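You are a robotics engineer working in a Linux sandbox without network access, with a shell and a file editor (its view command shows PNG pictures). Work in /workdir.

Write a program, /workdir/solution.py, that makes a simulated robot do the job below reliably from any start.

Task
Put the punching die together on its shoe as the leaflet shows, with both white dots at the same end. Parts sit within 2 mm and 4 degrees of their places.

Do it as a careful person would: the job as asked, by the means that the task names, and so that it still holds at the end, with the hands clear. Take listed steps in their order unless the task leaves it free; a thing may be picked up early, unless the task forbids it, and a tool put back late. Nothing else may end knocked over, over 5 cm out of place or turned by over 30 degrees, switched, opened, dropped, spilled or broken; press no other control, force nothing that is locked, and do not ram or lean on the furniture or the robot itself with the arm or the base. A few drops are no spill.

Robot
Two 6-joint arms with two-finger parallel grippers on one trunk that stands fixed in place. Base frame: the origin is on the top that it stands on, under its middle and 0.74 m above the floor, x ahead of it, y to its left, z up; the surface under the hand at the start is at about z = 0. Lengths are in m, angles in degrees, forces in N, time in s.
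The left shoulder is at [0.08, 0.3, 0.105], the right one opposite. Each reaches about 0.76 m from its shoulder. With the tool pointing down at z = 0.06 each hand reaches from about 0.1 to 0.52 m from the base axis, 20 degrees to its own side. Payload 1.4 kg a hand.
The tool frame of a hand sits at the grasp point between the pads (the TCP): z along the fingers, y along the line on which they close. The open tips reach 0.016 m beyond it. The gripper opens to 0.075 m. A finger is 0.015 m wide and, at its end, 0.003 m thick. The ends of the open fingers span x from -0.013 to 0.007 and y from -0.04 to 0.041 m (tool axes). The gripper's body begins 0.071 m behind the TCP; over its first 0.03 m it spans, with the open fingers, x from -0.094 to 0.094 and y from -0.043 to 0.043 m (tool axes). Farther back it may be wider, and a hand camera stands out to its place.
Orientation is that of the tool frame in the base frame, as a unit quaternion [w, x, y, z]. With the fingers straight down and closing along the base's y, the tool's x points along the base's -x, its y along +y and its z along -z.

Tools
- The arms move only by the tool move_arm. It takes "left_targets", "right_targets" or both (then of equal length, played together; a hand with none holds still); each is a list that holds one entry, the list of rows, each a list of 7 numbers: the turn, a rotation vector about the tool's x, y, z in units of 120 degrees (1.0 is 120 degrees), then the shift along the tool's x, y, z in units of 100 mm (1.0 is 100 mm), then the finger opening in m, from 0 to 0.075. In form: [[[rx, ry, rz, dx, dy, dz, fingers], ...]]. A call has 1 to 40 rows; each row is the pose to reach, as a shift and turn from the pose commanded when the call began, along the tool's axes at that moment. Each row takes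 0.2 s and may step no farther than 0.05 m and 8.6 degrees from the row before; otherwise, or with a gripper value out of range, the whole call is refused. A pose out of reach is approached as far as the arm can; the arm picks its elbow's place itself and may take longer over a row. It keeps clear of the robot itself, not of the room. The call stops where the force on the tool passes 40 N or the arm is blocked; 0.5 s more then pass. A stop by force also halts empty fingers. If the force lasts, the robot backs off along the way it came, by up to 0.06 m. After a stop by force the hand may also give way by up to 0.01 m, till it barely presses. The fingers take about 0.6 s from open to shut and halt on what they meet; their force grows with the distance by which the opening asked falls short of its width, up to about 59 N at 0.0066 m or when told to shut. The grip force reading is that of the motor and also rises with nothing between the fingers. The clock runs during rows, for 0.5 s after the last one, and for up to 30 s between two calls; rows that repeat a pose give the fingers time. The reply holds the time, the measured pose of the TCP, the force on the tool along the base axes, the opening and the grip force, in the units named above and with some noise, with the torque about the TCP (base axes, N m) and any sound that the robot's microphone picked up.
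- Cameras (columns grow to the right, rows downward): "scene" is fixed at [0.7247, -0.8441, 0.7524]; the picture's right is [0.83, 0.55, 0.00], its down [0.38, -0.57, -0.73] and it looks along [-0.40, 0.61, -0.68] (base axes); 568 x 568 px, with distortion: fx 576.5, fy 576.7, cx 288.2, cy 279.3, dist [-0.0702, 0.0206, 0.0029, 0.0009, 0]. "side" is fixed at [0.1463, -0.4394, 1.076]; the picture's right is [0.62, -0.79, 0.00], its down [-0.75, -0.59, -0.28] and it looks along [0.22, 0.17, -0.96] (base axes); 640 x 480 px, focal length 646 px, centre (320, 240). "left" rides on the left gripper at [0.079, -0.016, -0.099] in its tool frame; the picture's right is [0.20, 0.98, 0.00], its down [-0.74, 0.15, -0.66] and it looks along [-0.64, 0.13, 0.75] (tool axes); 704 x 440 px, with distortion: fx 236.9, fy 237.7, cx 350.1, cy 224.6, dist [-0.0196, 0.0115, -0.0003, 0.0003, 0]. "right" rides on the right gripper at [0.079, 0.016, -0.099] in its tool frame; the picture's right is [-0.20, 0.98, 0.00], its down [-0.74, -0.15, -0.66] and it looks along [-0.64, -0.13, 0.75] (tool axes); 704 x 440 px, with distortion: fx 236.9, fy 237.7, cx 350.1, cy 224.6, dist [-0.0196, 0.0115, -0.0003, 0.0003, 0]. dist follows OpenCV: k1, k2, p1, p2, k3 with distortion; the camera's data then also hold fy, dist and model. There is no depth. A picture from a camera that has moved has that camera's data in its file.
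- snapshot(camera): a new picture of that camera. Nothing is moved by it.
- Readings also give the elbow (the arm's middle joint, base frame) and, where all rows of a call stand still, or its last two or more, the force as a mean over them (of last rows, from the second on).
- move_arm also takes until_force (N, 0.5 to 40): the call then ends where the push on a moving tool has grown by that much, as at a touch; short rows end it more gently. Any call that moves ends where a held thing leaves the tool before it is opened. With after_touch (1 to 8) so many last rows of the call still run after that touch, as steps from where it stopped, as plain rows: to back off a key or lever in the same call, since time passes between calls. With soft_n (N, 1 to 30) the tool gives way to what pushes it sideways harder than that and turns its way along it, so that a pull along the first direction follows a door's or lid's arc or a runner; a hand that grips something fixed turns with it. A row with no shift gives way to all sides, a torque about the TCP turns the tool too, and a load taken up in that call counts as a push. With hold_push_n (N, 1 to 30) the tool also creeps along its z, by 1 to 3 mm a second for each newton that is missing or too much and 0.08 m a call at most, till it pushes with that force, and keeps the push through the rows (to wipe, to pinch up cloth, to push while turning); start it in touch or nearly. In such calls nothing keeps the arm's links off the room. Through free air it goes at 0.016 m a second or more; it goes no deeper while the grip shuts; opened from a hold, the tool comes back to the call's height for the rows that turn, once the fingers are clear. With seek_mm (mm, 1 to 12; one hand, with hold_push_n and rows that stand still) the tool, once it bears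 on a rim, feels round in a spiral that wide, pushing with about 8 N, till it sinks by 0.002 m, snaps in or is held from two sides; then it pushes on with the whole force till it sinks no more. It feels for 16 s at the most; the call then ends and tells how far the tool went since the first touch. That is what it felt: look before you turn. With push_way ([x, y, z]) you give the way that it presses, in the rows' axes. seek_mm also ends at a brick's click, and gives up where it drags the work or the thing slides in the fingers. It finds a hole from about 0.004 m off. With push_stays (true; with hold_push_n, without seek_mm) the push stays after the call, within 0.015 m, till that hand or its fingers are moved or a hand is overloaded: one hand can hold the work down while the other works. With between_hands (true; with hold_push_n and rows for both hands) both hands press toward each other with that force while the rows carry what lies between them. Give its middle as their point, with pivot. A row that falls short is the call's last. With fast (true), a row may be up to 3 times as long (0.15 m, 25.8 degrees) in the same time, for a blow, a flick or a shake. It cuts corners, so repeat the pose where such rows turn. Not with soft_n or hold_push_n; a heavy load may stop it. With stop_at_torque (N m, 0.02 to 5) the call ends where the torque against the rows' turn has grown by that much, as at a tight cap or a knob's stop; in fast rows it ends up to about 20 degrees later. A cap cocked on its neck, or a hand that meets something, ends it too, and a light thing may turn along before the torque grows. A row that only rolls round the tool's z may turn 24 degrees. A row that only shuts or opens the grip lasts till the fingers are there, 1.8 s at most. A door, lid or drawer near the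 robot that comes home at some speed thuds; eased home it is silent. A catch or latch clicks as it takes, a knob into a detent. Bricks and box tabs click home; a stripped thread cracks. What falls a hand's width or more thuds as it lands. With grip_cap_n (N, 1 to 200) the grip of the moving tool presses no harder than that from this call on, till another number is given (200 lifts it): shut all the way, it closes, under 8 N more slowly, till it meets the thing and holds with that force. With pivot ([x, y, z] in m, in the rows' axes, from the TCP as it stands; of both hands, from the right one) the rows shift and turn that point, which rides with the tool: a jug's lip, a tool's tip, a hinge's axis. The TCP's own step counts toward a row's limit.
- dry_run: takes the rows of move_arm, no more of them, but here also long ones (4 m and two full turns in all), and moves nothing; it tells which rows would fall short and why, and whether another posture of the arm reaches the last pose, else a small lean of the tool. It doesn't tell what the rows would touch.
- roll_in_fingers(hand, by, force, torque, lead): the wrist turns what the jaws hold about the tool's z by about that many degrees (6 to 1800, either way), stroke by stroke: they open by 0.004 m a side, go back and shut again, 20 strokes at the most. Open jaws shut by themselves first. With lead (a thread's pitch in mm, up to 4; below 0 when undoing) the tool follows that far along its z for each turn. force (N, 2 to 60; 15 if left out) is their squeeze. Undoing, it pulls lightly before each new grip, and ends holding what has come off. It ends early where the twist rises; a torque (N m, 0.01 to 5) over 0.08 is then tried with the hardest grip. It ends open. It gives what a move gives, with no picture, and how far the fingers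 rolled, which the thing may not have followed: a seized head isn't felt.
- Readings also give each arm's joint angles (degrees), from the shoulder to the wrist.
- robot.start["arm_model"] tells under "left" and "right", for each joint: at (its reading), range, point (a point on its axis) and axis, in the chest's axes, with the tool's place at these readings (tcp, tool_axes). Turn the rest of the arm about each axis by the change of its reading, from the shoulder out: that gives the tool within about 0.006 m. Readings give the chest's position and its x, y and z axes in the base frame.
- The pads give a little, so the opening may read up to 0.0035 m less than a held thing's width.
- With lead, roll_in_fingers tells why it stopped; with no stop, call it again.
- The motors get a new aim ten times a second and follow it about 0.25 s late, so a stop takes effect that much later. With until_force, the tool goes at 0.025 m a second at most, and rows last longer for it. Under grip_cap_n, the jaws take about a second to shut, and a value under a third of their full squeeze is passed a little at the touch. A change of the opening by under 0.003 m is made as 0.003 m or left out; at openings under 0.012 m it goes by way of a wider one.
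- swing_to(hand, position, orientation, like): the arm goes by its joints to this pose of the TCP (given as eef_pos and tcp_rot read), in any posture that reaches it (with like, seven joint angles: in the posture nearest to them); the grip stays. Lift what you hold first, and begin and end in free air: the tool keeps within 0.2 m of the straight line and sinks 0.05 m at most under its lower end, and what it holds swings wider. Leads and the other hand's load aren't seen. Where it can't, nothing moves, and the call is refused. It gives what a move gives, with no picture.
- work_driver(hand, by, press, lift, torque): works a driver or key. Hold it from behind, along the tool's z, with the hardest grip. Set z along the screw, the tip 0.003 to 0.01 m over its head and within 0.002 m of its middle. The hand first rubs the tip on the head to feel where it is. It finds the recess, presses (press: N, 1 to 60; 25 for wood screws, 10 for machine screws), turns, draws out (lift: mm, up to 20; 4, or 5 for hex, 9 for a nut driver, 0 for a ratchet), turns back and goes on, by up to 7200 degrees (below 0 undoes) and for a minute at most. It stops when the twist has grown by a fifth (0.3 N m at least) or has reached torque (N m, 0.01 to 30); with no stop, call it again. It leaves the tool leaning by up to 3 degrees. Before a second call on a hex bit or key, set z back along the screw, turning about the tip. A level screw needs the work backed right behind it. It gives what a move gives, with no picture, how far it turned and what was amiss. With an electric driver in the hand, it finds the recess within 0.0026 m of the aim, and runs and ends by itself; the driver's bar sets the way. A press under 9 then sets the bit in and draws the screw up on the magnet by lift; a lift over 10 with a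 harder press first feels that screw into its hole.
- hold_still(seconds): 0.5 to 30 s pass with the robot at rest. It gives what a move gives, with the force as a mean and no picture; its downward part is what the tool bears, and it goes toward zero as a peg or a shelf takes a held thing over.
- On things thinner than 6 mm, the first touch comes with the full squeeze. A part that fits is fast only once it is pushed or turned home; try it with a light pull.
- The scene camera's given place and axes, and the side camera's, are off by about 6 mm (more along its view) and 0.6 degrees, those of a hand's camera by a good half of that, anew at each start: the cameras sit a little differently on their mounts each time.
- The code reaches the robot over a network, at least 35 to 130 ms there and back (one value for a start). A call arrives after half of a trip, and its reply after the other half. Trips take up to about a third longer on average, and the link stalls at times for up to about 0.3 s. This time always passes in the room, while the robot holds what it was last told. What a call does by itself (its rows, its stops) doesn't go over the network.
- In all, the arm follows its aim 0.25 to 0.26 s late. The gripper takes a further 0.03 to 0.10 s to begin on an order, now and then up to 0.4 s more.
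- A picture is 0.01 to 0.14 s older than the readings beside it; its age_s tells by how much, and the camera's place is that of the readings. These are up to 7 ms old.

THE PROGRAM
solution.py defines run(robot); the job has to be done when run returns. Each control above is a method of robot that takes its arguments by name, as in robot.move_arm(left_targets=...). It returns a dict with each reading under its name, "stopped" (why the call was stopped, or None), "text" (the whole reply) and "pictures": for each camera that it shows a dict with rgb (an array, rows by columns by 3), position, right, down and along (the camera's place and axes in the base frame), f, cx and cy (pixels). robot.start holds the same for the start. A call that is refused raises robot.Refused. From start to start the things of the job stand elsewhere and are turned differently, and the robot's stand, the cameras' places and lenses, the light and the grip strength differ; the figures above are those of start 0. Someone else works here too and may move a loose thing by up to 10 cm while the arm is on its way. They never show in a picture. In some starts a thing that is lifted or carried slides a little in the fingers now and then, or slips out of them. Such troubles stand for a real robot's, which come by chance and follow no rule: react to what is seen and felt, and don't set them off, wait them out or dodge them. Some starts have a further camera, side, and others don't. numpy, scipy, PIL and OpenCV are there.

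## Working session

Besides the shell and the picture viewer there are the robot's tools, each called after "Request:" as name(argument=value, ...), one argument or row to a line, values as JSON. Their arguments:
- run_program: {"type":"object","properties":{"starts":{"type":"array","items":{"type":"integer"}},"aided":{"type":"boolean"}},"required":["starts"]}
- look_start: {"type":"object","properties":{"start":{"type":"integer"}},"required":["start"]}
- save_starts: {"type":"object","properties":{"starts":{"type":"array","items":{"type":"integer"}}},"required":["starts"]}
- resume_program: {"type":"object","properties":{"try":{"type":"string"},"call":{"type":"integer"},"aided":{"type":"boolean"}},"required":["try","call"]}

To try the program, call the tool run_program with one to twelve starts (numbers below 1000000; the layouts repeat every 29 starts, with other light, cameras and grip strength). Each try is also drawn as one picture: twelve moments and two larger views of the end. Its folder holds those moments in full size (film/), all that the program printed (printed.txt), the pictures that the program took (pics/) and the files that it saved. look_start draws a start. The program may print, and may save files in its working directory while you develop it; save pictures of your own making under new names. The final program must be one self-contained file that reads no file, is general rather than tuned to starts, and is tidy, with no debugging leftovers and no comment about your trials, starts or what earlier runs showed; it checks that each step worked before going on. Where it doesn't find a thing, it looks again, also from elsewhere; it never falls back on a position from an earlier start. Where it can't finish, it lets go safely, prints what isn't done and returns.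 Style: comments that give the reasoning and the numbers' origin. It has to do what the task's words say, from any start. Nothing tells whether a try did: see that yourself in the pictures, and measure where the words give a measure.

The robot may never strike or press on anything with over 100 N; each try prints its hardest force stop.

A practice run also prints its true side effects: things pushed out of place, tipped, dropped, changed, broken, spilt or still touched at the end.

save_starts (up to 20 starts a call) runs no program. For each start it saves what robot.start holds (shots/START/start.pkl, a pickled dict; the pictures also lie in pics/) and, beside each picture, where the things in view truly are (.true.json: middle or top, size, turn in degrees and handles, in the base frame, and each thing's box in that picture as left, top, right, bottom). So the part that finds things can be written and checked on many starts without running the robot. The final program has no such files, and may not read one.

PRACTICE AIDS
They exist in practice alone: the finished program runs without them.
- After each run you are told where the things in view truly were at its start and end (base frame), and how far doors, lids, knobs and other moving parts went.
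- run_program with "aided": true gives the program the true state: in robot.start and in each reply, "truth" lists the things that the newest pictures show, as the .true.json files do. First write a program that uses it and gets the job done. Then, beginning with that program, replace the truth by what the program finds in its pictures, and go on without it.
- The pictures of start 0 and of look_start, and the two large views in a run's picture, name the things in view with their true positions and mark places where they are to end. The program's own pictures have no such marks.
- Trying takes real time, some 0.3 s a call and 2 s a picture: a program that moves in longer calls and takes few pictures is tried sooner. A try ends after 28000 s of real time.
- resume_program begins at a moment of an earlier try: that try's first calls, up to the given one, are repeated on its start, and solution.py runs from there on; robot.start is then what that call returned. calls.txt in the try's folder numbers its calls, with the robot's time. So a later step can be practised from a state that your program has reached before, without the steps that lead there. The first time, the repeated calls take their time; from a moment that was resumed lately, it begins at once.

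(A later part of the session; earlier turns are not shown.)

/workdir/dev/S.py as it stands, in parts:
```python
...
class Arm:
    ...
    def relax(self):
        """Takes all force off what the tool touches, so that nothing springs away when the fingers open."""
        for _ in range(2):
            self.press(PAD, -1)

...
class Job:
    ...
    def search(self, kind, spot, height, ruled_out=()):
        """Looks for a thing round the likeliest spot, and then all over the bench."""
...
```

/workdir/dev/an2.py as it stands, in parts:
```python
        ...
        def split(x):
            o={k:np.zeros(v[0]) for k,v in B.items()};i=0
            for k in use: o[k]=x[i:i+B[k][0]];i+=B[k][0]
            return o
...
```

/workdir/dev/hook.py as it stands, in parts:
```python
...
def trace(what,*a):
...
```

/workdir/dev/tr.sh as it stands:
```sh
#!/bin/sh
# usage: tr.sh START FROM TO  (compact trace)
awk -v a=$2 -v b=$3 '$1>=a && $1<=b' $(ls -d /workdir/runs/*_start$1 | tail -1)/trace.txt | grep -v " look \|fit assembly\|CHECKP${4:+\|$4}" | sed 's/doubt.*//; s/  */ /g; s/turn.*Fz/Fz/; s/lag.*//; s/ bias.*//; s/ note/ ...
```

```bash
cd /workdir && awk '$1>=250 && $1<=265' runs/031_start406/trace.txt | grep "press\|push\|glide\|down\|travel" | cut -c1-170; python3 - <<'E'
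import glob,re
import numpy as np
D=[]
for f in sorted(glob.glob('/workdir/runs/0[23][1-6]_*/trace.txt')):
    L=[l for l in open(f) if ' press ' in l]
    for a,b in zip(L,L[1:]):
        if ' press -1' in a and ' press -1' in b and int(b.split()[0])==int(a.split()[0])+1:
            z=[float(re.search(r'z(-?[\d.]+)',x)[1]) for x in (a,b)]
            D.append((z[1]-z[0],f[14:26],b.strip()[:90]))
d=np.array([x[0] for x in D]);print(len(d),np.percentile(d,[1,5,25,50,75,95,99]))
for x in sorted(D,key=lambda x:-abs(x[0]))[:12]: print('%.1f'%x[0],*x[1:])
E
```

```text
251  glide z40.1 rtz [-0.0 0.5 0.8] turn [0.1 0.1 0.0] eq [0.0 0.1 -0.3 0.3 -0.1 0.0] Fz -4
252  travel right [15 47 44 74 -1 7] err [0.8 0.1 -0.6] bias [-0.0 -0.1 -0.1 0.1 0.1 -0.0]
254  down  z54.0 rtz [0.1 -0.4 0.1] turn [-0.1 -0.3 0.2] eq [0.0 -0.4 0.7 -0.6 0.1 -0.2] Fz 2
256  down  z52.5 rtz [-0.6 -0.4 -1.1] turn [-0.2 0.0 0.0] eq [0.0 -0.1 0.4 -0.3 0.1 -0.0] Fz -1
257  push  z47.5 rtz [-0.5 0.6 -0.4] turn [-0.1 0.0 0.0] eq [0.1 -0.1 0.3 -0.1 0.1 0.1] Fz 3
258  push  z44.8 rtz [0.1 -0.5 1.4] turn [-0.1 -0.1 -0.1] eq [0.0 -0.0 -0.3 0.2 0.2 0.0] Fz 4
260  push  z44.8 rtz [0.2 -0.6 2.0] turn [0.1 -0.1 -0.1] eq [-0.1 -0.0 -0.4 0.3 -0.0 -0.0] Fz -2
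261  press -1 z66.9 F [-7 -1 -3] lag [0.1 -0.2 0.7 -0.5 -0.1 0.0]
262  press -1 z71.5 F [-11 -3 -3] lag [-0.1 -0.1 1.1 -0.6 -0.1 -0.0]
264  glide z88.1 rtz [0.1 0.8 2.1] turn [-0.0 0.0 0.1] eq [0.1 0.3 -1.0 0.7 -0.0 -0.0] Fz -4
477 [-0.324 -0.1    0.     0.3    0.7    1.7    2.948]
4.6 031_start406 262  press -1 z71.5 F [-11 -3 -3] lag [-0.1 -0.1 1.1 -0.6 -0.1 -0.0]
3.7 025_start368 400  press -1 z85.9 F [-10 -4 -4] lag [-0.0 -0.3 1.1 -0.9 -0.0 0.0]
3.4 026_start386 94  press -1 z34.9 F [-1 -2 -4] lag [0.1 -0.0 0.5 -0.5 0.0 -0.0]
3.2 024_start333 188  press -1 z58.9 F [-10 3 -2] lag [-0.0 -0.2 0.9 -0.6 0.0 -0.0]
3.1 023_start305 360  press -1 z85.0 F [-4 -1 -2] lag [-0.0 -0.1 0.5 -0.5 0.0 0.0]
2.9 025_start372 425  press -1 z85.9 F [-10 -2 -4] lag [-0.0 -0.1 0.6 -0.7 0.0 -0.0]
2.6 023_start302 218  press -1 z44.6 F [-10 -4 -3] lag [-0.0 -0.2 0.8 -0.9 -0.0 -0.0]
2.6 025_start376 244  press -1 z85.8 F [-8 -5 -6] lag [-0.0 -0.0 0.5 -0.5 -0.1 0.0]
2.5 025_start355 347  press -1 z84.4 F [-6 3 -3] lag [0.0 -0.1 0.6 -0.6 0.0 -0.0]
2.5 031_start415 403  press -1 z20.7 F [-0 -3 -2] lag [-0.1 -0.1 0.4 -0.6 0.0 -0.0]
2.4 026_start389 182  press -1 z86.3 F [-10 -5 -5] lag [-0.0 -0.3 0.8 -0.8 -0.0 0.0]
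2.4 031_start406 160  press -1 z84.8 F [-11 -1 -5] lag [-0.0 -0.3 0.9 -1.1 -0.0 0.0]
```

```bash
cd /workdir && n=$(grep "PLAN top" runs/031_start409/trace.txt | head -1 | cut -d' ' -f1); dev/tr.sh 409 $n $((n+62)) " down\| push\|aside" | head -64
```

```text
400 fit best 0 of 1 large punch sup 0.86 n 57 x [0.0 0.2 -0.0] [0.5 0.0 -0.5] -0.16 
400 proud -0.5 lean 0.2 support 0.86
400 fit earlier red spring sup 0.78 n 29 x [0.1 -0.5 0.0] [-0.1 0.3 0.0] -0.14 
400 fit earlier yellow spring sup 0.84 n 29 x [-0.1 -0.0 -0.0] [0.6 0.2 0.0] -0.18 
400 fit earlier small punch sup 0.65 n 46 x [0.3 -0.2 0.0] [-0.1 -0.1 -0.1] -0.15 
400 PLAN top plate 0 at [0.41 -0.03] right cost 0.0 pitch 10 drop 0 t 884
401 travel right [37 37 62 66 -1 1] err [1.3 1.4 0.2]
402 fit loose top plate sup 0.65 n 279 x [-0.0 -0.0 0.1] [1.8 0.5 -0.5] 0.02 
404 glide z32.8 rtz [-0.5 0.9 0.3] Fz 2
406 width 19.4 of 20.0
407 fit loose top plate sup 0.67 n 245  [0.1 -0.2 -0.2] -0.02 
407 held off (tool axes) [-0.0 -0.2 0.1] [-2.2 0.2 -0.4]
408 glide z46.7 rtz [-0.2 -0.4 0.6] Fz -8
409 travel right [32 16 71 79 -1 2] err [1.5 0.6 0.2]
410 inhand 0 top plate [0.0 -0.7 -0.1] [-0.1 0.1 0.1] ev [163 159 153 151 143] sup 0.82 n 245
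412 inhand 0 top plate [-0.0 -0.2 -0.1] [-0.2 0.1 0.1] ev [162 158 150 147 140] sup 0.81 n 245
415 try 0 offset [0. 0.] tried [0.51 0.68] deep 1.9
416 inhand 0 top plate [0.0 -0.2 -0.0] [-0.0 0.1 0.0] ev [160 148 148 150 138] sup 0.80 n 245
416 depth [ 0.58 -0.32] off [0.75 0.62 0.77 0.65]
418 inhand 0 top plate [0.0 -0.1 0.0] [-0.1 0.0 0.1] ev [156 144 144 146 134] sup 0.79 n 245
421 try 1 offset [-0.45 -0.3 ] tried [-1.04 -0.36] deep 2.7
422 inhand 0 top plate [0.5 -0.1 0.1] [0.0 0.1 0.0] ev [159 147 147 149 137] sup 0.80 n 245
422 depth [0.66 2.99] off [-0.87 2.37 -1.16 2.09]
424 inhand 0 top plate [-0.1 0.0 0.1] [-0.0 -0.0 -0.0] ev [159 147 147 149 137] sup 0.80 n 245
427 try 2 offset [ 0.15 -0.3 ] tried [-0.63 -0.85] deep 2.8
428 inhand 0 top plate [0.3 -0.0 0.1] [0.0 0.1 0.0] ev [160 148 148 150 138] sup 0.80 n 245
428 depth [0.47 2.36] off [-0.54 2.38 -1.14 1.78]
430 inhand 0 top plate [-0.2 -0.0 0.1] [-0.0 -0.1 -0.1] ev [161 148 148 150 137] sup 0.81 n 245
434 try 3 offset [0.6 0. ] tried [ 0.11 -0.28] deep 2.1
435 inhand 0 top plate [0.2 0.0 0.0] [0.0 0.0 0.0] ev [158 146 146 148 136] sup 0.80 n 245
435 depth [0.66 1.07] off [0.34 1.29 0.16 1.1 ]
437 inhand 0 top plate [-0.2 -0.0 0.1] [-0.0 -0.1 -0.0] ev [162 150 150 152 138] sup 0.81 n 245
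440 try 4 offset [1.5 0.45] tried [1.31 0.25] deep 1.2
441 inhand 0 top plate [0.0 0.1 0.0] [0.0 0.0 0.0] ev [160 148 148 150 138] sup 0.80 n 245
441 depth [ 0.58 -0.25] off [1.99 0.94 1.89 0.84]
443 inhand 0 top plate [-0.1 -0.0 0.1] [0.0 -0.0 -0.0] ev [153 141 141 143 130] sup 0.78 n 245
446 try 5 offset [-0.6 0.6] tried [-0.61 0.38] deep 2.2
447 inhand 0 top plate [0.1 -0.0 0.0] [0.0 0.0 0.0] ev [162 150 150 152 140] sup 0.81 n 245
447 depth [0.37 0.74] off [-0.11 1.64 -0.62 1.11]
449 inhand 0 top plate [-0.3 -0.0 0.1] [-0.0 -0.1 -0.0] ev [152 140 140 142 129] sup 0.77 n 245
452 try 6 offset [-2.1 -0.9] tried [-2.31 -1.31] deep 1.3
453 inhand 0 top plate [0.0 -0.0 -0.0] [-0.0 0.0 0.0] ev [154 142 142 144 132] sup 0.78 n 245
453 depth [ 0.36 -0.42] off [-1.22 -0.3 -1.41 -0.49]
455 slid 1 top plate [-0.2 -0.1 0.6] [-0.0 -0.0 -5.1] ev [10 153 152 -0 141] sup 0.81 n 251
458 try 7 offset [1.8 1.2] tried [2.69 0.63] deep 1.5
459 inhand 0 top plate [0.0 -0.0 -0.0] [-0.1 0.1 0.0] ev [166 154 154 156 144] sup 0.81 n 251
459 depth [ 0.39 -0.42] off [2.66 1.06 2.73 1.13]
461 inhand 0 top plate [0.0 -0.0 0.0] [-0.0 0.0 0.0] ev [165 153 153 155 143] sup 0.81 n 251
```

```bash
cd /workdir
cat dev/lk.py | head -30; sed -n 1,192p src/60_fit.py
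```

```text
import sys,glob;sys.path[:0]=['/workdir','/workdir/dev']
import S,store
from S import *
np.set_printoptions(precision=2,suppress=True,linewidth=200)
def get(run,n): return store.load('/workdir/runs/%s/look%03d.pkl'%(run,n),vars(S))
def draw(job,p,zoom=3,half=(110,80),centre=None,edges=True):
    c=p.project(apply(p.tool,PAD+[0,0,.015]) if centre is None else centre);x0,y0=np.clip((c-half).astype(int),0,[704-2*half[0],440-2*half[1]])
    im=cv2.resize(p.rgb[y0:y0+2*half[1],x0:x0+2*half[0]],None,fx=zoom,fy=zoom,interpolation=cv2.INTER_CUBIC)
    im=(255*(im/255.)**.75).astype(np.uint8)
    for t in job.bench.things if edges else []:
        if t.kind is LEAFLET: continue
        pts,_=visible_edges(t,p,job.bench.things)
        for u,v in (p.project(pts[::2])-[x0,y0]+.5)*zoom-.5: cv2.circle(im,(int(u*8),int(v*8)),6,(0,255,0) if t is not p.arm.held else (255,0,255),-1,cv2.LINE_AA,3)
    return im[::-1,::-1]
if __name__=='__main__':
    a=[x for x in sys.argv[2:] if x.isdigit()];z=2 if len(a)>2 else 3;h=(110,80)
    if 'wide' in sys.argv: z,h=1,(352,220)
    ims=[draw(*get(sys.argv[1],int(n))[:2],zoom=z,half=h,edges='plain' not in sys.argv) for n in a]
    k=3 if z==2 else 2
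    if len(ims)>k: ims+=[ims[0]*0]*(-len(ims)%k)
    cv2.imwrite('/workdir/v/a.png',np.vstack([np.hstack(ims[i:i+k]) for i in range(0,len(ims),k)])[...,::-1])
# ---------------------------------------------------------------------------
# Measuring a thing's pose by laying its model's edges on those in pictures.
# ---------------------------------------------------------------------------

LIGHT = ((np.arange(256) / 255) ** GAMMA).astype(np.float32)
# Brightness and two colour differences; these count extra, since the wood's grain hardly shows in them.
CHANNELS = np.array([[0.33, 0.34, 0.33], [1.2, -1.2, 0], [0, 1, -1]], np.float32).T
EDGE_STEP = 2.0  # pixels between the points at which an edge is looked for
FAINT_EDGE = 3.0  # grey levels per pixel: about the strongest of the wood's grain


def spaced_along(starts, ends, step):
    """Evenly spaced points on a chain of straight pieces, with their directions."""
    lengths = norm(ends - starts)
    before = np.r_[0, np.cumsum(lengths)]
    at = np.arange(step / 2, before[-1], step)
    piece = np.searchsorted(before, at) - 1
    along = unit(ends - starts)[piece]
    return starts[piece] + along * (at - before[piece])[:, None], along


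def visible_edges(thing, picture, others):
    """Points and directions of the thing's edges that nothing known hides from the picture."""
    eye = apply(inverse(thing.pose), picture.eye)
    pixel = norm(eye - [0, 0, thing.kind.height / 2]) / picture.focal[0]
    step = max(EDGE_STEP * pixel, thing.kind.radius / 30)
    chains = [solid.edges(eye) for solid in thing.kind.solids]
    chains += [(rim, np.roll(rim, -1, 0)) for rim in thing.kind.rims if eye[2] > rim[0, 2]]
    pieces = [spaced_along(*chain, step) for chain in chains]
    owner = np.concatenate([np.full(len(piece[0]), i) for i, piece in enumerate(pieces)])
    points, along = map(np.vstack, zip(*pieces))
    seen = np.ones(len(points), bool)
    for i, solid in enumerate(thing.kind.solids):
        seen &= (owner == i) | ~solid.hides(eye, points, -0.1 * MM - 1.2 * MM * (owner.max() >= len(thing.kind.solids)))
    points, along = apply(thing.pose, points[seen]), along[seen] @ thing.pose[:3, :3].T
    seen = picture.inside(picture.project(points), 6)
    # An edge within a pixel or two of something in front of it cannot be told from that thing's.
    seen &= ~picture.gripper.hides(picture.eye, points, 0.8 * MM)
    nearer = points + unit(picture.eye - points) * 3 * pixel
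    for other in others:
        offset = other.pose[:3, 3] - picture.eye
        aside = norm(np.cross(offset, unit(thing.pose[:3, 3] - picture.eye)))
        if other is not thing and aside < other.kind.size + thing.kind.size:
            seen &= ~other.hides(picture.eye, nearer, pixel)
    for shoe in (other for other in others if other.kind is SHOE and thing.kind is PILLAR):
        # A hole behind a pillar's faint foot would be taken for it, and so would its own shadow.
        rays = points - picture.eye
        behind = points + rays * (SHOE.height - points[:, 2:]) / np.minimum(rays[:, 2:], -MM)
        holes = apply(shoe.pose, np.mean(SHOE.rims[:2], 1))
        seen &= (cdist(behind, holes).min(1) > 11 * MM) & (shoe.distance(points) > 10 * MM)
    return points[seen], along[seen]


def edge_frames(picture, points, along):
    pixels = picture.project(points)
    way = unit(picture.project(points + along * 1e-4) - pixels)
    return pixels, way, way[:, ::-1] * [1, -1]


def nearest_edges(picture, points, along, reach):
    """For each point the picture's edge beside it: pixel, normal and strength.

    Blur acts on the light itself, so the edge is placed in linear light and not in grey levels.
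    """
    pixels, way, normal = edge_frames(picture, points, along)
    offsets = np.arange(-reach - 2, reach + 2.01, 0.5)
    grid = (pixels[:, None, None] + normal[:, None, None] * offsets[:, None, None]
            + way[:, None, None] * np.array([-1, 0, 1])[:, None])
    light = picture.sample(cv2.LUT(picture.rgb, LIGHT), grid.reshape(len(points), -1, 2))
    light = light.reshape(len(points), -1, 3, 3).mean(2)
    grey_per_light = 255 / GAMMA * (light.mean(1, keepdims=True) + 0.003) ** (1 / GAMMA - 1)
    slope = norm(gaussian_filter1d((light * grey_per_light) @ CHANNELS, 1.2, axis=1, order=1)) * 2
    peak = np.zeros(slope.shape, bool)
    peak[:, 4:-4] = (slope[:, 4:-4] >= slope[:, 3:-5]) & (slope[:, 4:-4] > slope[:, 5:-3])
    best = np.clip(np.argmax(slope * peak * np.exp(-(offsets / reach) ** 2), 1), 1, len(offsets) - 2)
    before, top, after = (slope[np.arange(len(points)), best + i] for i in (-1, 0, 1))
    found = offsets[best] + np.clip(0.25 * (before - after) / np.minimum(before - 2 * top + after, -1e-6), -0.5, 0.5)
    return pixels + normal * found[:, None], normal, top * peak[np.arange(len(points)), best]


def agreement(picture, pixels, way):
    """For each set of pixels, how nearly the picture's slopes run across edges that lie that way."""
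    smooth = cv2.GaussianBlur(picture.rgb.astype(np.float32) @ CHANNELS, (0, 0), 0.8)
    by_x, by_y = (picture.sample(cv2.Sobel(smooth, -1, *order, scale=1 / 8), pixels) for order in ((1, 0), (0, 1)))
    cosine, sine = way.astype(np.float32).T[..., None]
    across, lengthwise = norm(by_x * sine - by_y * cosine), norm(by_x * cosine + by_y * sine)
    return ((across - lengthwise) / (across + lengthwise + 5)).mean(1)


def best_shift(picture, points, along, reach):
    """The shift in whole pixels at which the edges agree best with the picture."""
    pixels, way, _ = edge_frames(picture, *(a[::1 + len(points) // 150] for a in (points, along)))
    shifts = np.array(list(itertools.product(range(-reach, reach + 1), repeat=2)))
    return shifts[agreement(picture, pixels + shifts[:, None], way).argmax()]


def best_move(thing, moves, picture, others):
    """The thing's pose after that one of many small moves with which its edges agree best with the picture."""
    points, along = visible_edges(thing, picture, others)
    if not len(points):
        return thing.pose
    points, along = (a[::1 + len(points) // 150] for a in (points, along))
    return moves[agreement(picture, picture.project(apply(moves, points)), edge_frames(picture, points, along)[1]).argmax()] @ thing.pose


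class Fit:
    """Moves things as one rigid body until their edges lie on those in the pictures.

    spread tells how far the body may be off: turns, then shifts, in the axes of the anchor.
    With search (pixels) the first picture is searched that far before the fine steps.
    With an earlier picture of a held thing, only the change since then counts: the camera rides
    on the gripper, so whatever misleads the fit in both pictures drops out.
    Afterwards: move (to be applied to the poses), support (the share of the visible edges
    that the pictures bear out), count (of edge points) and doubt (what is left of spread).
    """

    def __init__(self, things, pictures, spread, others=(), anchor=None, search=0, reaches=(4, 2.5, 1.5), earlier=None):
        self.anchor = things[0].pose if anchor is None else anchor
        self.spread = np.r_[np.maximum(spread, 1e-6), 0.2]  # the last: outlines seem up to 0.2 pixels wider or narrower
        self.x, self.doubt = np.zeros(7), self.spread
        self.support, self.count = 0.0, 0
        for stage, reach in enumerate((search,) * (search > 0) + tuple(reaches)):
            moved = [Thing(thing.kind, self.move @ thing.pose) for thing in things]
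            around = moved + [other for other in others if other not in things]
            views = []
            for picture in pictures:
                points, along = map(np.vstack, zip(*(visible_edges(thing, picture, around) for thing in moved)))
                if len(points) < 6:
                    continue
                if search and not stage:
                    pixels, _, normal = edge_frames(picture, points, along)
                    found = pixels + best_shift(picture, points, along, reach), normal, np.full(len(points), 20.0)
                    views = [(picture, apply(inverse(self.move), points), *found, np.zeros(len(points)))]
                    break
                found = nearest_edges(picture, points, along, reach)
                if earlier:
                    back = earlier.pose @ inverse(self.move @ picture.pose)
                    pixels, _, strength = nearest_edges(earlier, apply(back, points), along @ back[:3, :3].T, reach)
                    found = found[0] - pixels + earlier.project(apply(back, points)), found[1], np.minimum(found[2], strength)
                middle = picture.project(moved[0].middle)
                outward = np.sign(((found[0] - middle) * found[1]).sum(1))
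                views.append((picture, apply(inverse(self.move), points), *found, outward))
            if not views:
                self.support, self.count = 0.0, 0
                return
            self.settle(views, max(reach / 4, 0.35))

    @property
    def evidence(self):
        """The number of edge points borne out, beyond those that chance would give."""
        return (self.support - 0.15) * self.count

    @property
    def move(self):
        return self.move_by(self.x)

    def move_by(self, x):
        return self.anchor @ twist(x[:6]) @ inverse(self.anchor)

    def misses(self, views, x):
        move = self.move_by(x)
        return np.concatenate([((picture.project(apply(move, points)) - pixels) * normal).sum(1) + outward * x[6]
                               for picture, points, pixels, normal, _, outward in views])

    def settle(self, views, tolerance):
        strength = np.concatenate([view[4] for view in views])
        trust = strength ** 2 / (strength ** 2 + (2 * FAINT_EDGE) ** 2)
        misses = self.misses(views, self.x)
        slopes = np.array([self.misses(views, self.x + nudge) - misses for nudge in np.eye(7) * 1e-6]).T * 1e6
        for _ in range(4):
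            # Neighbouring points err alike, so each counts as if it were good to 0.7 pixels only.
            weight = trust / (1 + (misses / tolerance) ** 2) / 0.7 ** 2
            matrix = slopes.T @ (slopes * weight[:, None]) + np.diag(self.spread ** -2)
            step = -np.linalg.solve(matrix, slopes.T @ (weight * misses) + self.x / self.spread ** 2)
            self.x, misses = self.x + step, misses + slopes @ step
        self.doubt = np.sqrt(np.diag(np.linalg.inv(matrix)))
        self.support, self.count = np.mean(trust / (1 + (misses / 0.8) ** 4)), len(misses)


def best_fit(thing, poses, picture, spread, others, anchor=None, **how):
    """Fits the thing from each of these poses; gives the best support and the pose that goes with it."""
    others = [other for other in others if other is not thing]
    fits = [Fit([Thing(thing.kind, pose)], [picture], spread, others, anchor, **how) for pose in poses]
    best = int(np.argmax([fit.support for fit in fits]))
    trace("fit", f"best {best} of {len(fits)}", thing, fits[best])
    return fits[best].support, fits[best].move @ poses[best]


def spread_of(shift_mm, height_mm=0.0, yaw_deg=0.0, lean_deg=0.0):
    return np.r_[lean_deg * DEG, lean_deg * DEG, yaw_deg * DEG, shift_mm * MM, shift_mm * MM, height_mm * MM]
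```

```bash
cd /workdir && ls && wc -l src/*
```

```text
build.py
dev
go.sh
lay.py
pics
runs
shots
solution.py
src
src_v1
src_v2
src_v3
src_v4
src_v5
src_v6
src_v7
start0
tr.py
v
   151 src/10_basics.py
    90 src/20_solids.py
   115 src/30_parts.py
   263 src/40_arm.py
   241 src/50_pictures.py
   192 src/60_fit.py
   225 src/65_find.py
   478 src/70_plan.py
   679 src/80_job.py
  2434 total
```

```bash
cd /workdir && cat src/40_arm*
```

```text
# ---------------------------------------------------------------------------
# One arm: what its readings mean, and how to bring it where it should be.
# ---------------------------------------------------------------------------

class Trouble(Exception):
    """A step did not go as planned; the message says what was seen or felt."""


class Hopeless(Exception):
    """The job cannot be finished."""


# Friction holds each joint back like a dead band, of these half-widths in the readings of a reversal.
PLAY = np.array([0.06, 0.22, 0.17, 0.5, 0.3, 0.4]) * DEG
SCATTER = np.array([0.3, 0.6, 1.1, 0.8, 0.5, 0.5]) * DEG  # how far the same move differs from one time to the next
STIFFNESS = np.array([430, 430, 430, 15, 15, 15])  # N m per radian by which a joint's command is ahead of its reading
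FLEX = MM / 6  # per newton, the links bend by this much more than the readings tell
HARDEST_PUSH = 32  # N, as read: a push fit takes up to 25, friction up to 6, and at 40 the robot stops
RUN_UP = np.array([0.25, 0.4, 0.7, 0.6, 0.4, 0.5]) * DEG  # a turn that surely takes up a joint's play
WRIST_LAG = np.array([0, 0, 0, 0.6, 0.6, 0.6])  # in rows: the wrist settles about 0.12 s later than the arm
# Joint ranges less 3 degrees, by which a command may run ahead. The elbow is straight at 14 degrees,
# and from 160 on the robot may refuse to fold it.
LOWEST = np.array([-140, -85, 22, -85, -85, -115]) * DEG
HIGHEST = np.array([140, 115, 154, 85.5, 85, 115]) * DEG
FOLDED = np.array([0, -15, 82, 81, 0, 0]) * DEG  # the hand is 0.27 m up and within 0.29 m of its base
PAD = np.array([2, 0, 12]) * MM  # a point near the fingertip that has pad all round it
# An arm's errors: six joint offsets, the sag of joints 2 to 4 under a unit of gravity_loads, and the turn
# and shift of its camera's mount and of its base. Spreads and usual values are as calibrations give them.
OFFSETS, SAG, MOUNT, BASE = slice(0, 6), slice(6, 9), slice(9, 15), slice(15, 21)
ERROR_SPREAD = np.r_[np.array([0.5, 1, 1, 3, 3, 3, 0.3, 0.3, 0.4, 0.4, 0.4, 0.4]) * DEG, np.array([4, 4, 7]) * MM,
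                     np.array([0.3, 0.7, 0.1]) * DEG, np.array([8, 5, 3]) * MM]
USUAL_ERRORS = np.r_[np.zeros(6), np.array([0.25, 0.15, 0.95]) * DEG, np.zeros(7), -0.8 * DEG, np.zeros(4)]
ROW_SHIFT, ROW_TURN = 0.046, 8 * DEG  # a row may step 0.05 m and 8.6 degrees
TRAVEL_STEP = 0.035


def within_range(q, slack=0.0):
    return ((q > LOWEST - slack) & (q < HIGHEST + slack)).all(-1)


def gravity_loads(q):
    """The arm's own weight on joints 2 to 4, roughly in proportion to the links' masses."""
    wrist = 0.5 * np.sin(q[..., 1] + q[..., 2] + q[..., 3])
    elbow = wrist + np.sin(q[..., 1] + q[..., 2] - ELBOW_BEND)
    zero = np.zeros_like(wrist)
    return np.stack([zero, elbow + 1.2 * np.sin(q[..., 1]), elbow, wrist, zero, zero], -1)


def joint_errors(q, errors):
    """True minus read joint angles."""
    return errors[OFFSETS] + gravity_loads(q) * np.r_[0, errors[SAG], 0, 0]


def base_error(hand, errors):
    return shift(arm_base(hand)) @ twist(errors[BASE]) @ shift(-arm_base(hand))


def true_tool(hand, q, errors):
    return base_error(hand, errors) @ forward(hand, q + joint_errors(q, errors))


def pose_from_axes(axes, position):
    pose = shift(np.array(position, float))
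    pose[:3, :3] = Rotation.from_matrix(np.transpose(axes)).as_matrix()
    return pose


def given_camera_pose(data):
    return pose_from_axes([data["right"], data["down"], data["along"]], data["position"])


class Arm:
    def __init__(self, robot, hand):
        self.robot, self.hand = robot, hand
        model = robot.start["arm_model"][hand]
        tool = pose_from_axes(model["tool_axes"], np.add(model["tcp"], [0, 0, arm_base(hand)[2]]))
        self.given_mount = inverse(tool) @ given_camera_pose(robot.start["pictures"][hand])
        self.errors = USUAL_ERRORS.copy()
        self.local = np.eye(4)  # what the latest picture shows beyond these errors
        self.q = joints_for(hand, tool)
        self.aim = self.q.copy()  # the commanded pose, as joint angles
        self.goal = self.q.copy()  # the readings that this command was meant to give
        self.way = np.zeros(6)  # the sense in which each joint turned last
        self.bias = np.zeros(6)  # command minus reading, apart from friction and load
        self.opening = self.width = OPEN
        self.force = self.time = 0.0
        self.angles = robot.start[hand + "_joint angles"]  # as the robot gives them
        self.held = None  # the thing in the fingers
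        self.in_hand = None  # and its pose in the tool frame
        self.parked = FOLDED - [25 * DEG * SIDE[hand], 0, 0, 0, 0, 0]  # turned away from the other arm

    @property
    def mount(self):
        return self.given_mount @ twist(self.errors[MOUNT])

    @property
    def pose(self):
        return self.pose_at(self.q)

    def pose_at(self, q):
        """Where the tool truly is at these readings."""
        return self.local @ true_tool(self.hand, q, self.errors)

    def joints_at(self, pose):
        true = joints_for(self.hand, inverse(self.local @ base_error(self.hand, self.errors)) @ pose)
        return true - joint_errors(true - self.errors[OFFSETS], self.errors)

    def read(self, reply):
        """The position is read more finely than the joints, so they are worked out from it."""
        w, x, y, z = reply[self.hand + "_tcp_rot"]
        tool = shift(np.array(reply[self.hand + "_eef_pos"], float))
        tool[:3, :3] = Rotation.from_quat([x, y, z, w]).as_matrix()
        self.angles, self.time = reply[self.hand + "_joint angles"], reply["time_s"]
        a, s = self.angles, SIDE[self.hand]
        coarse = np.array([a[0] * s, a[1], a[3], a[4], (a[5] - 90) * s, a[6] * s]) * DEG
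        have = forward(self.hand, coarse)
        miss = np.r_[untwist(tool @ inverse(have))[:3], tool[:3, 3] - have[:3, 3]]
        weight = 1 / np.repeat([0.07 * DEG, 0.08 * MM], 3)
        rows = np.vstack([jacobian(self.hand, coarse) * weight[:, None], np.eye(6) / (0.04 * DEG)])
        self.q = coarse + np.linalg.lstsq(rows, np.r_[miss * weight, np.zeros(6)], rcond=None)[0]
        self.width, self.force = reply[self.hand + "_width"], norm(reply[self.hand + "_wrist_force"])
        if self.held:
            self.held.pose = self.pose @ self.in_hand

    def lead_for(self, q, point, force):
        """How far the command has to be ahead of the joints for a point of the tool to press straight down."""
        lever = forward(self.hand, q)[:3, :3] @ point
        return -force * np.r_[np.cross(lever, UP), UP] @ jacobian(self.hand, q) / STIFFNESS

    def rows_between(self, a, b, step, turn):
        tools = forward(self.hand, np.linspace(a, b, 9))
        moves = untwist(inverse(tools[:-1]) @ tools[1:])
        return int(max(8 * norm(moves[:, 3:]).max() / step, 8 * norm(moves[:, :3]).max() / turn) * 0.999) + 1

    def aim_afresh(self):
        """Rows count from the command, which cannot be read. A swing to where the tool already is makes it known again."""
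        self.aim, self.goal = self.q.copy(), self.q.copy()
        self.way, self.bias = np.zeros(6), np.zeros(6)
        tool = forward(self.hand, self.q)
        orientation = np.roll(Rotation.from_matrix(tool[:3, :3]).as_quat(), 1)
        # If the swing is refused, the command still lies close to the readings.
        with contextlib.suppress(self.robot.Refused):
            self.read(self.robot.swing_to(hand=self.hand, position=tool[:3, 3].tolist(),
                                          orientation=orientation.tolist(), like=list(self.angles)))
        trace("note", "aim afresh", (self.q - self.aim) / DEG)

    def play(self, aims, **options):
        """Sends joint aims as rows; 22 rows at most turn the tool by less than half a turn."""
        aims = np.clip(aims, np.minimum(LOWEST - 2 * DEG, self.aim), np.maximum(HIGHEST + 2 * DEG, self.aim))
        aims = np.vstack([np.linspace(a, b, self.rows_between(a, b, ROW_SHIFT, ROW_TURN) + 1)[1:]
                          for a, b in zip([self.aim] + list(aims), aims)])
        for first in range(0, len(aims), 22):
            chunk = aims[first:first + 22]
            steps = untwist(inverse(forward(self.hand, self.aim)) @ forward(self.hand, chunk))
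            rows = np.c_[steps[:, :3] / (120 * DEG), steps[:, 3:] / 0.1, np.full(len(chunk), self.opening)]
            try:
                reply = self.robot.move_arm(**{self.hand + "_targets": [rows.tolist()]}, **options)
            except self.robot.Refused as refusal:
                self.goal = self.q.copy()
                raise Trouble(f"a move was refused: {refusal}") from refusal
            self.read(reply)
            # A row that falls short ends the call as well, though it does not count as a stop.
            ended = reply["stopped"] or next((f"{key}: {reply[key]}" for key in reply if "out of reach" in key), None)
            if ended:
                self.aim_afresh()
                raise Trouble(ended)
            self.aim = chunk[-1]

    def follow(self, goals, step=TRAVEL_STEP, rest=2, free=True):
        """Goes through these readings, with each joint's command ahead by its friction, its lag and its load.

        In free air what is left over is allowed for from then on; of mere scatter, only a third.
        """
        path, ways, turning_from = [self.goal], [], self.q if free else self.goal
        for goal in goals:
            change = goal - turning_from
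            self.way = np.where(abs(change) > 0.004 * DEG, np.sign(change), self.way)
            count = self.rows_between(path[-1], goal, step, 0.8 * ROW_TURN)
            shares = np.linspace(0, 1, count + 1)[1:]
            if count > 2:  # short steps at both ends keep the load from swinging
                shares = np.r_[shares[0] / 3, shares[:-1], 1 - shares[0] / 3, 1]
            path += list(path[-1] + (goal - path[-1]) * shares[:, None])
            ways += [self.way] * len(shares)
            turning_from = goal
        self.goal = path[-1]
        path, ways = np.array(path + path[-1:] * rest), np.array(ways + ways[-1:] * rest)
        aims = path[1:] + self.bias + PLAY * ways + WRIST_LAG * np.gradient(path, axis=0)[1:]
        if self.held:
            middle = apply(self.in_hand, self.held.kind.height / 2 * UP)
            aims -= [self.lead_for(q, middle, self.held.kind.weight) for q in path[1:]]
        self.play(aims)
        if free:
            miss = self.goal - self.q
            self.bias = np.clip(self.bias + miss - 0.65 * np.clip(miss, -SCATTER, SCATTER), -3 * DEG, 3 * DEG)

    def reach(self, poses, partly=False):
        """The readings for these poses; with partly, for as many of them as come before the first one out of reach."""
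        goals = self.joints_at(poses)
        good = within_range(goals, 2 * DEG)
        if partly:
            return goals[np.cumprod(good) > 0]
        if not good.all():
            raise Trouble(f"out of the {self.hand} arm's reach")
        return goals

    def glide(self, pose, step=0.012, rest=2, free=True, partly=False):
        """Goes straight to a pose close by, by that step a row."""
        start = self.pose_at(self.goal)
        move = untwist(inverse(start) @ pose)
        shares = np.linspace(0, 1, int(norm(move[3:]) / step) + 2)[1:]
        goals = self.reach(start @ twist(shares[:, None] * move), partly)
        if len(goals):
            self.follow(goals, 2 * step, rest, free)
        trace("steer", self, pose, free)

    def come_down(self, pose, height=6 * MM):
        """Reaches a pose from above, with every joint already turning as it will on the way farther down.

        Small corrections drown in the joints' play. Made again from above, the same way repeats to a millimetre.
        """
        goal, above, below = self.reach(shift(np.outer([0, height, -3 * MM], UP)) @ pose)
        way = np.where(below < goal, -1, 1)
        start = goal - way * np.maximum((goal - above) * way, RUN_UP)
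        self.follow([start, start, (start + 2 * goal) / 3, goal], 0.012, rest=3)
        trace("down", self, pose, True)

    def press(self, point, force):
        """Presses straight down with a point of the tool; gives that point's height.

        A command that merely lies deeper would not do: the soft wrist gives way, and the push turns sideways.
        """
        aim = self.q + self.bias + self.lead_for(self.q, point, force)
        self.play([(self.aim + aim) / 2, aim, aim, aim])
        self.goal = self.q.copy()
        trace("press", self, point, force)
        return apply(self.pose, point)[2] + force * FLEX

    def relax(self):
        """Takes all force off what the tool touches, so that nothing springs away when the fingers open."""
        for _ in range(2):
            self.press(PAD, -1)

    def press_home(self, point, height):
        """Presses no harder than it takes to keep the point going, until it has stopped at that height."""
        force, before = 14, np.inf
        for _ in range(20):
            now = self.press(point, force)
            if now < height - 3 * MM:  # there is nothing under it
                break
            if now > before - MM:
                if now < height + 0.5 * MM or self.force > HARDEST_PUSH or force > 1.4 * HARDEST_PUSH:
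                    break
                force += 4
            before = now
        self.press(point, force / 2)
        self.relax()

    def set_opening(self, opening, squeeze=200):
        """The squeeze (N) is the fingers' full one unless it is given."""
        self.opening = float(np.clip(opening, 0, OPEN))
        self.play([self.aim] * (4 if squeeze == 200 else 7), grip_cap_n=squeeze)
```

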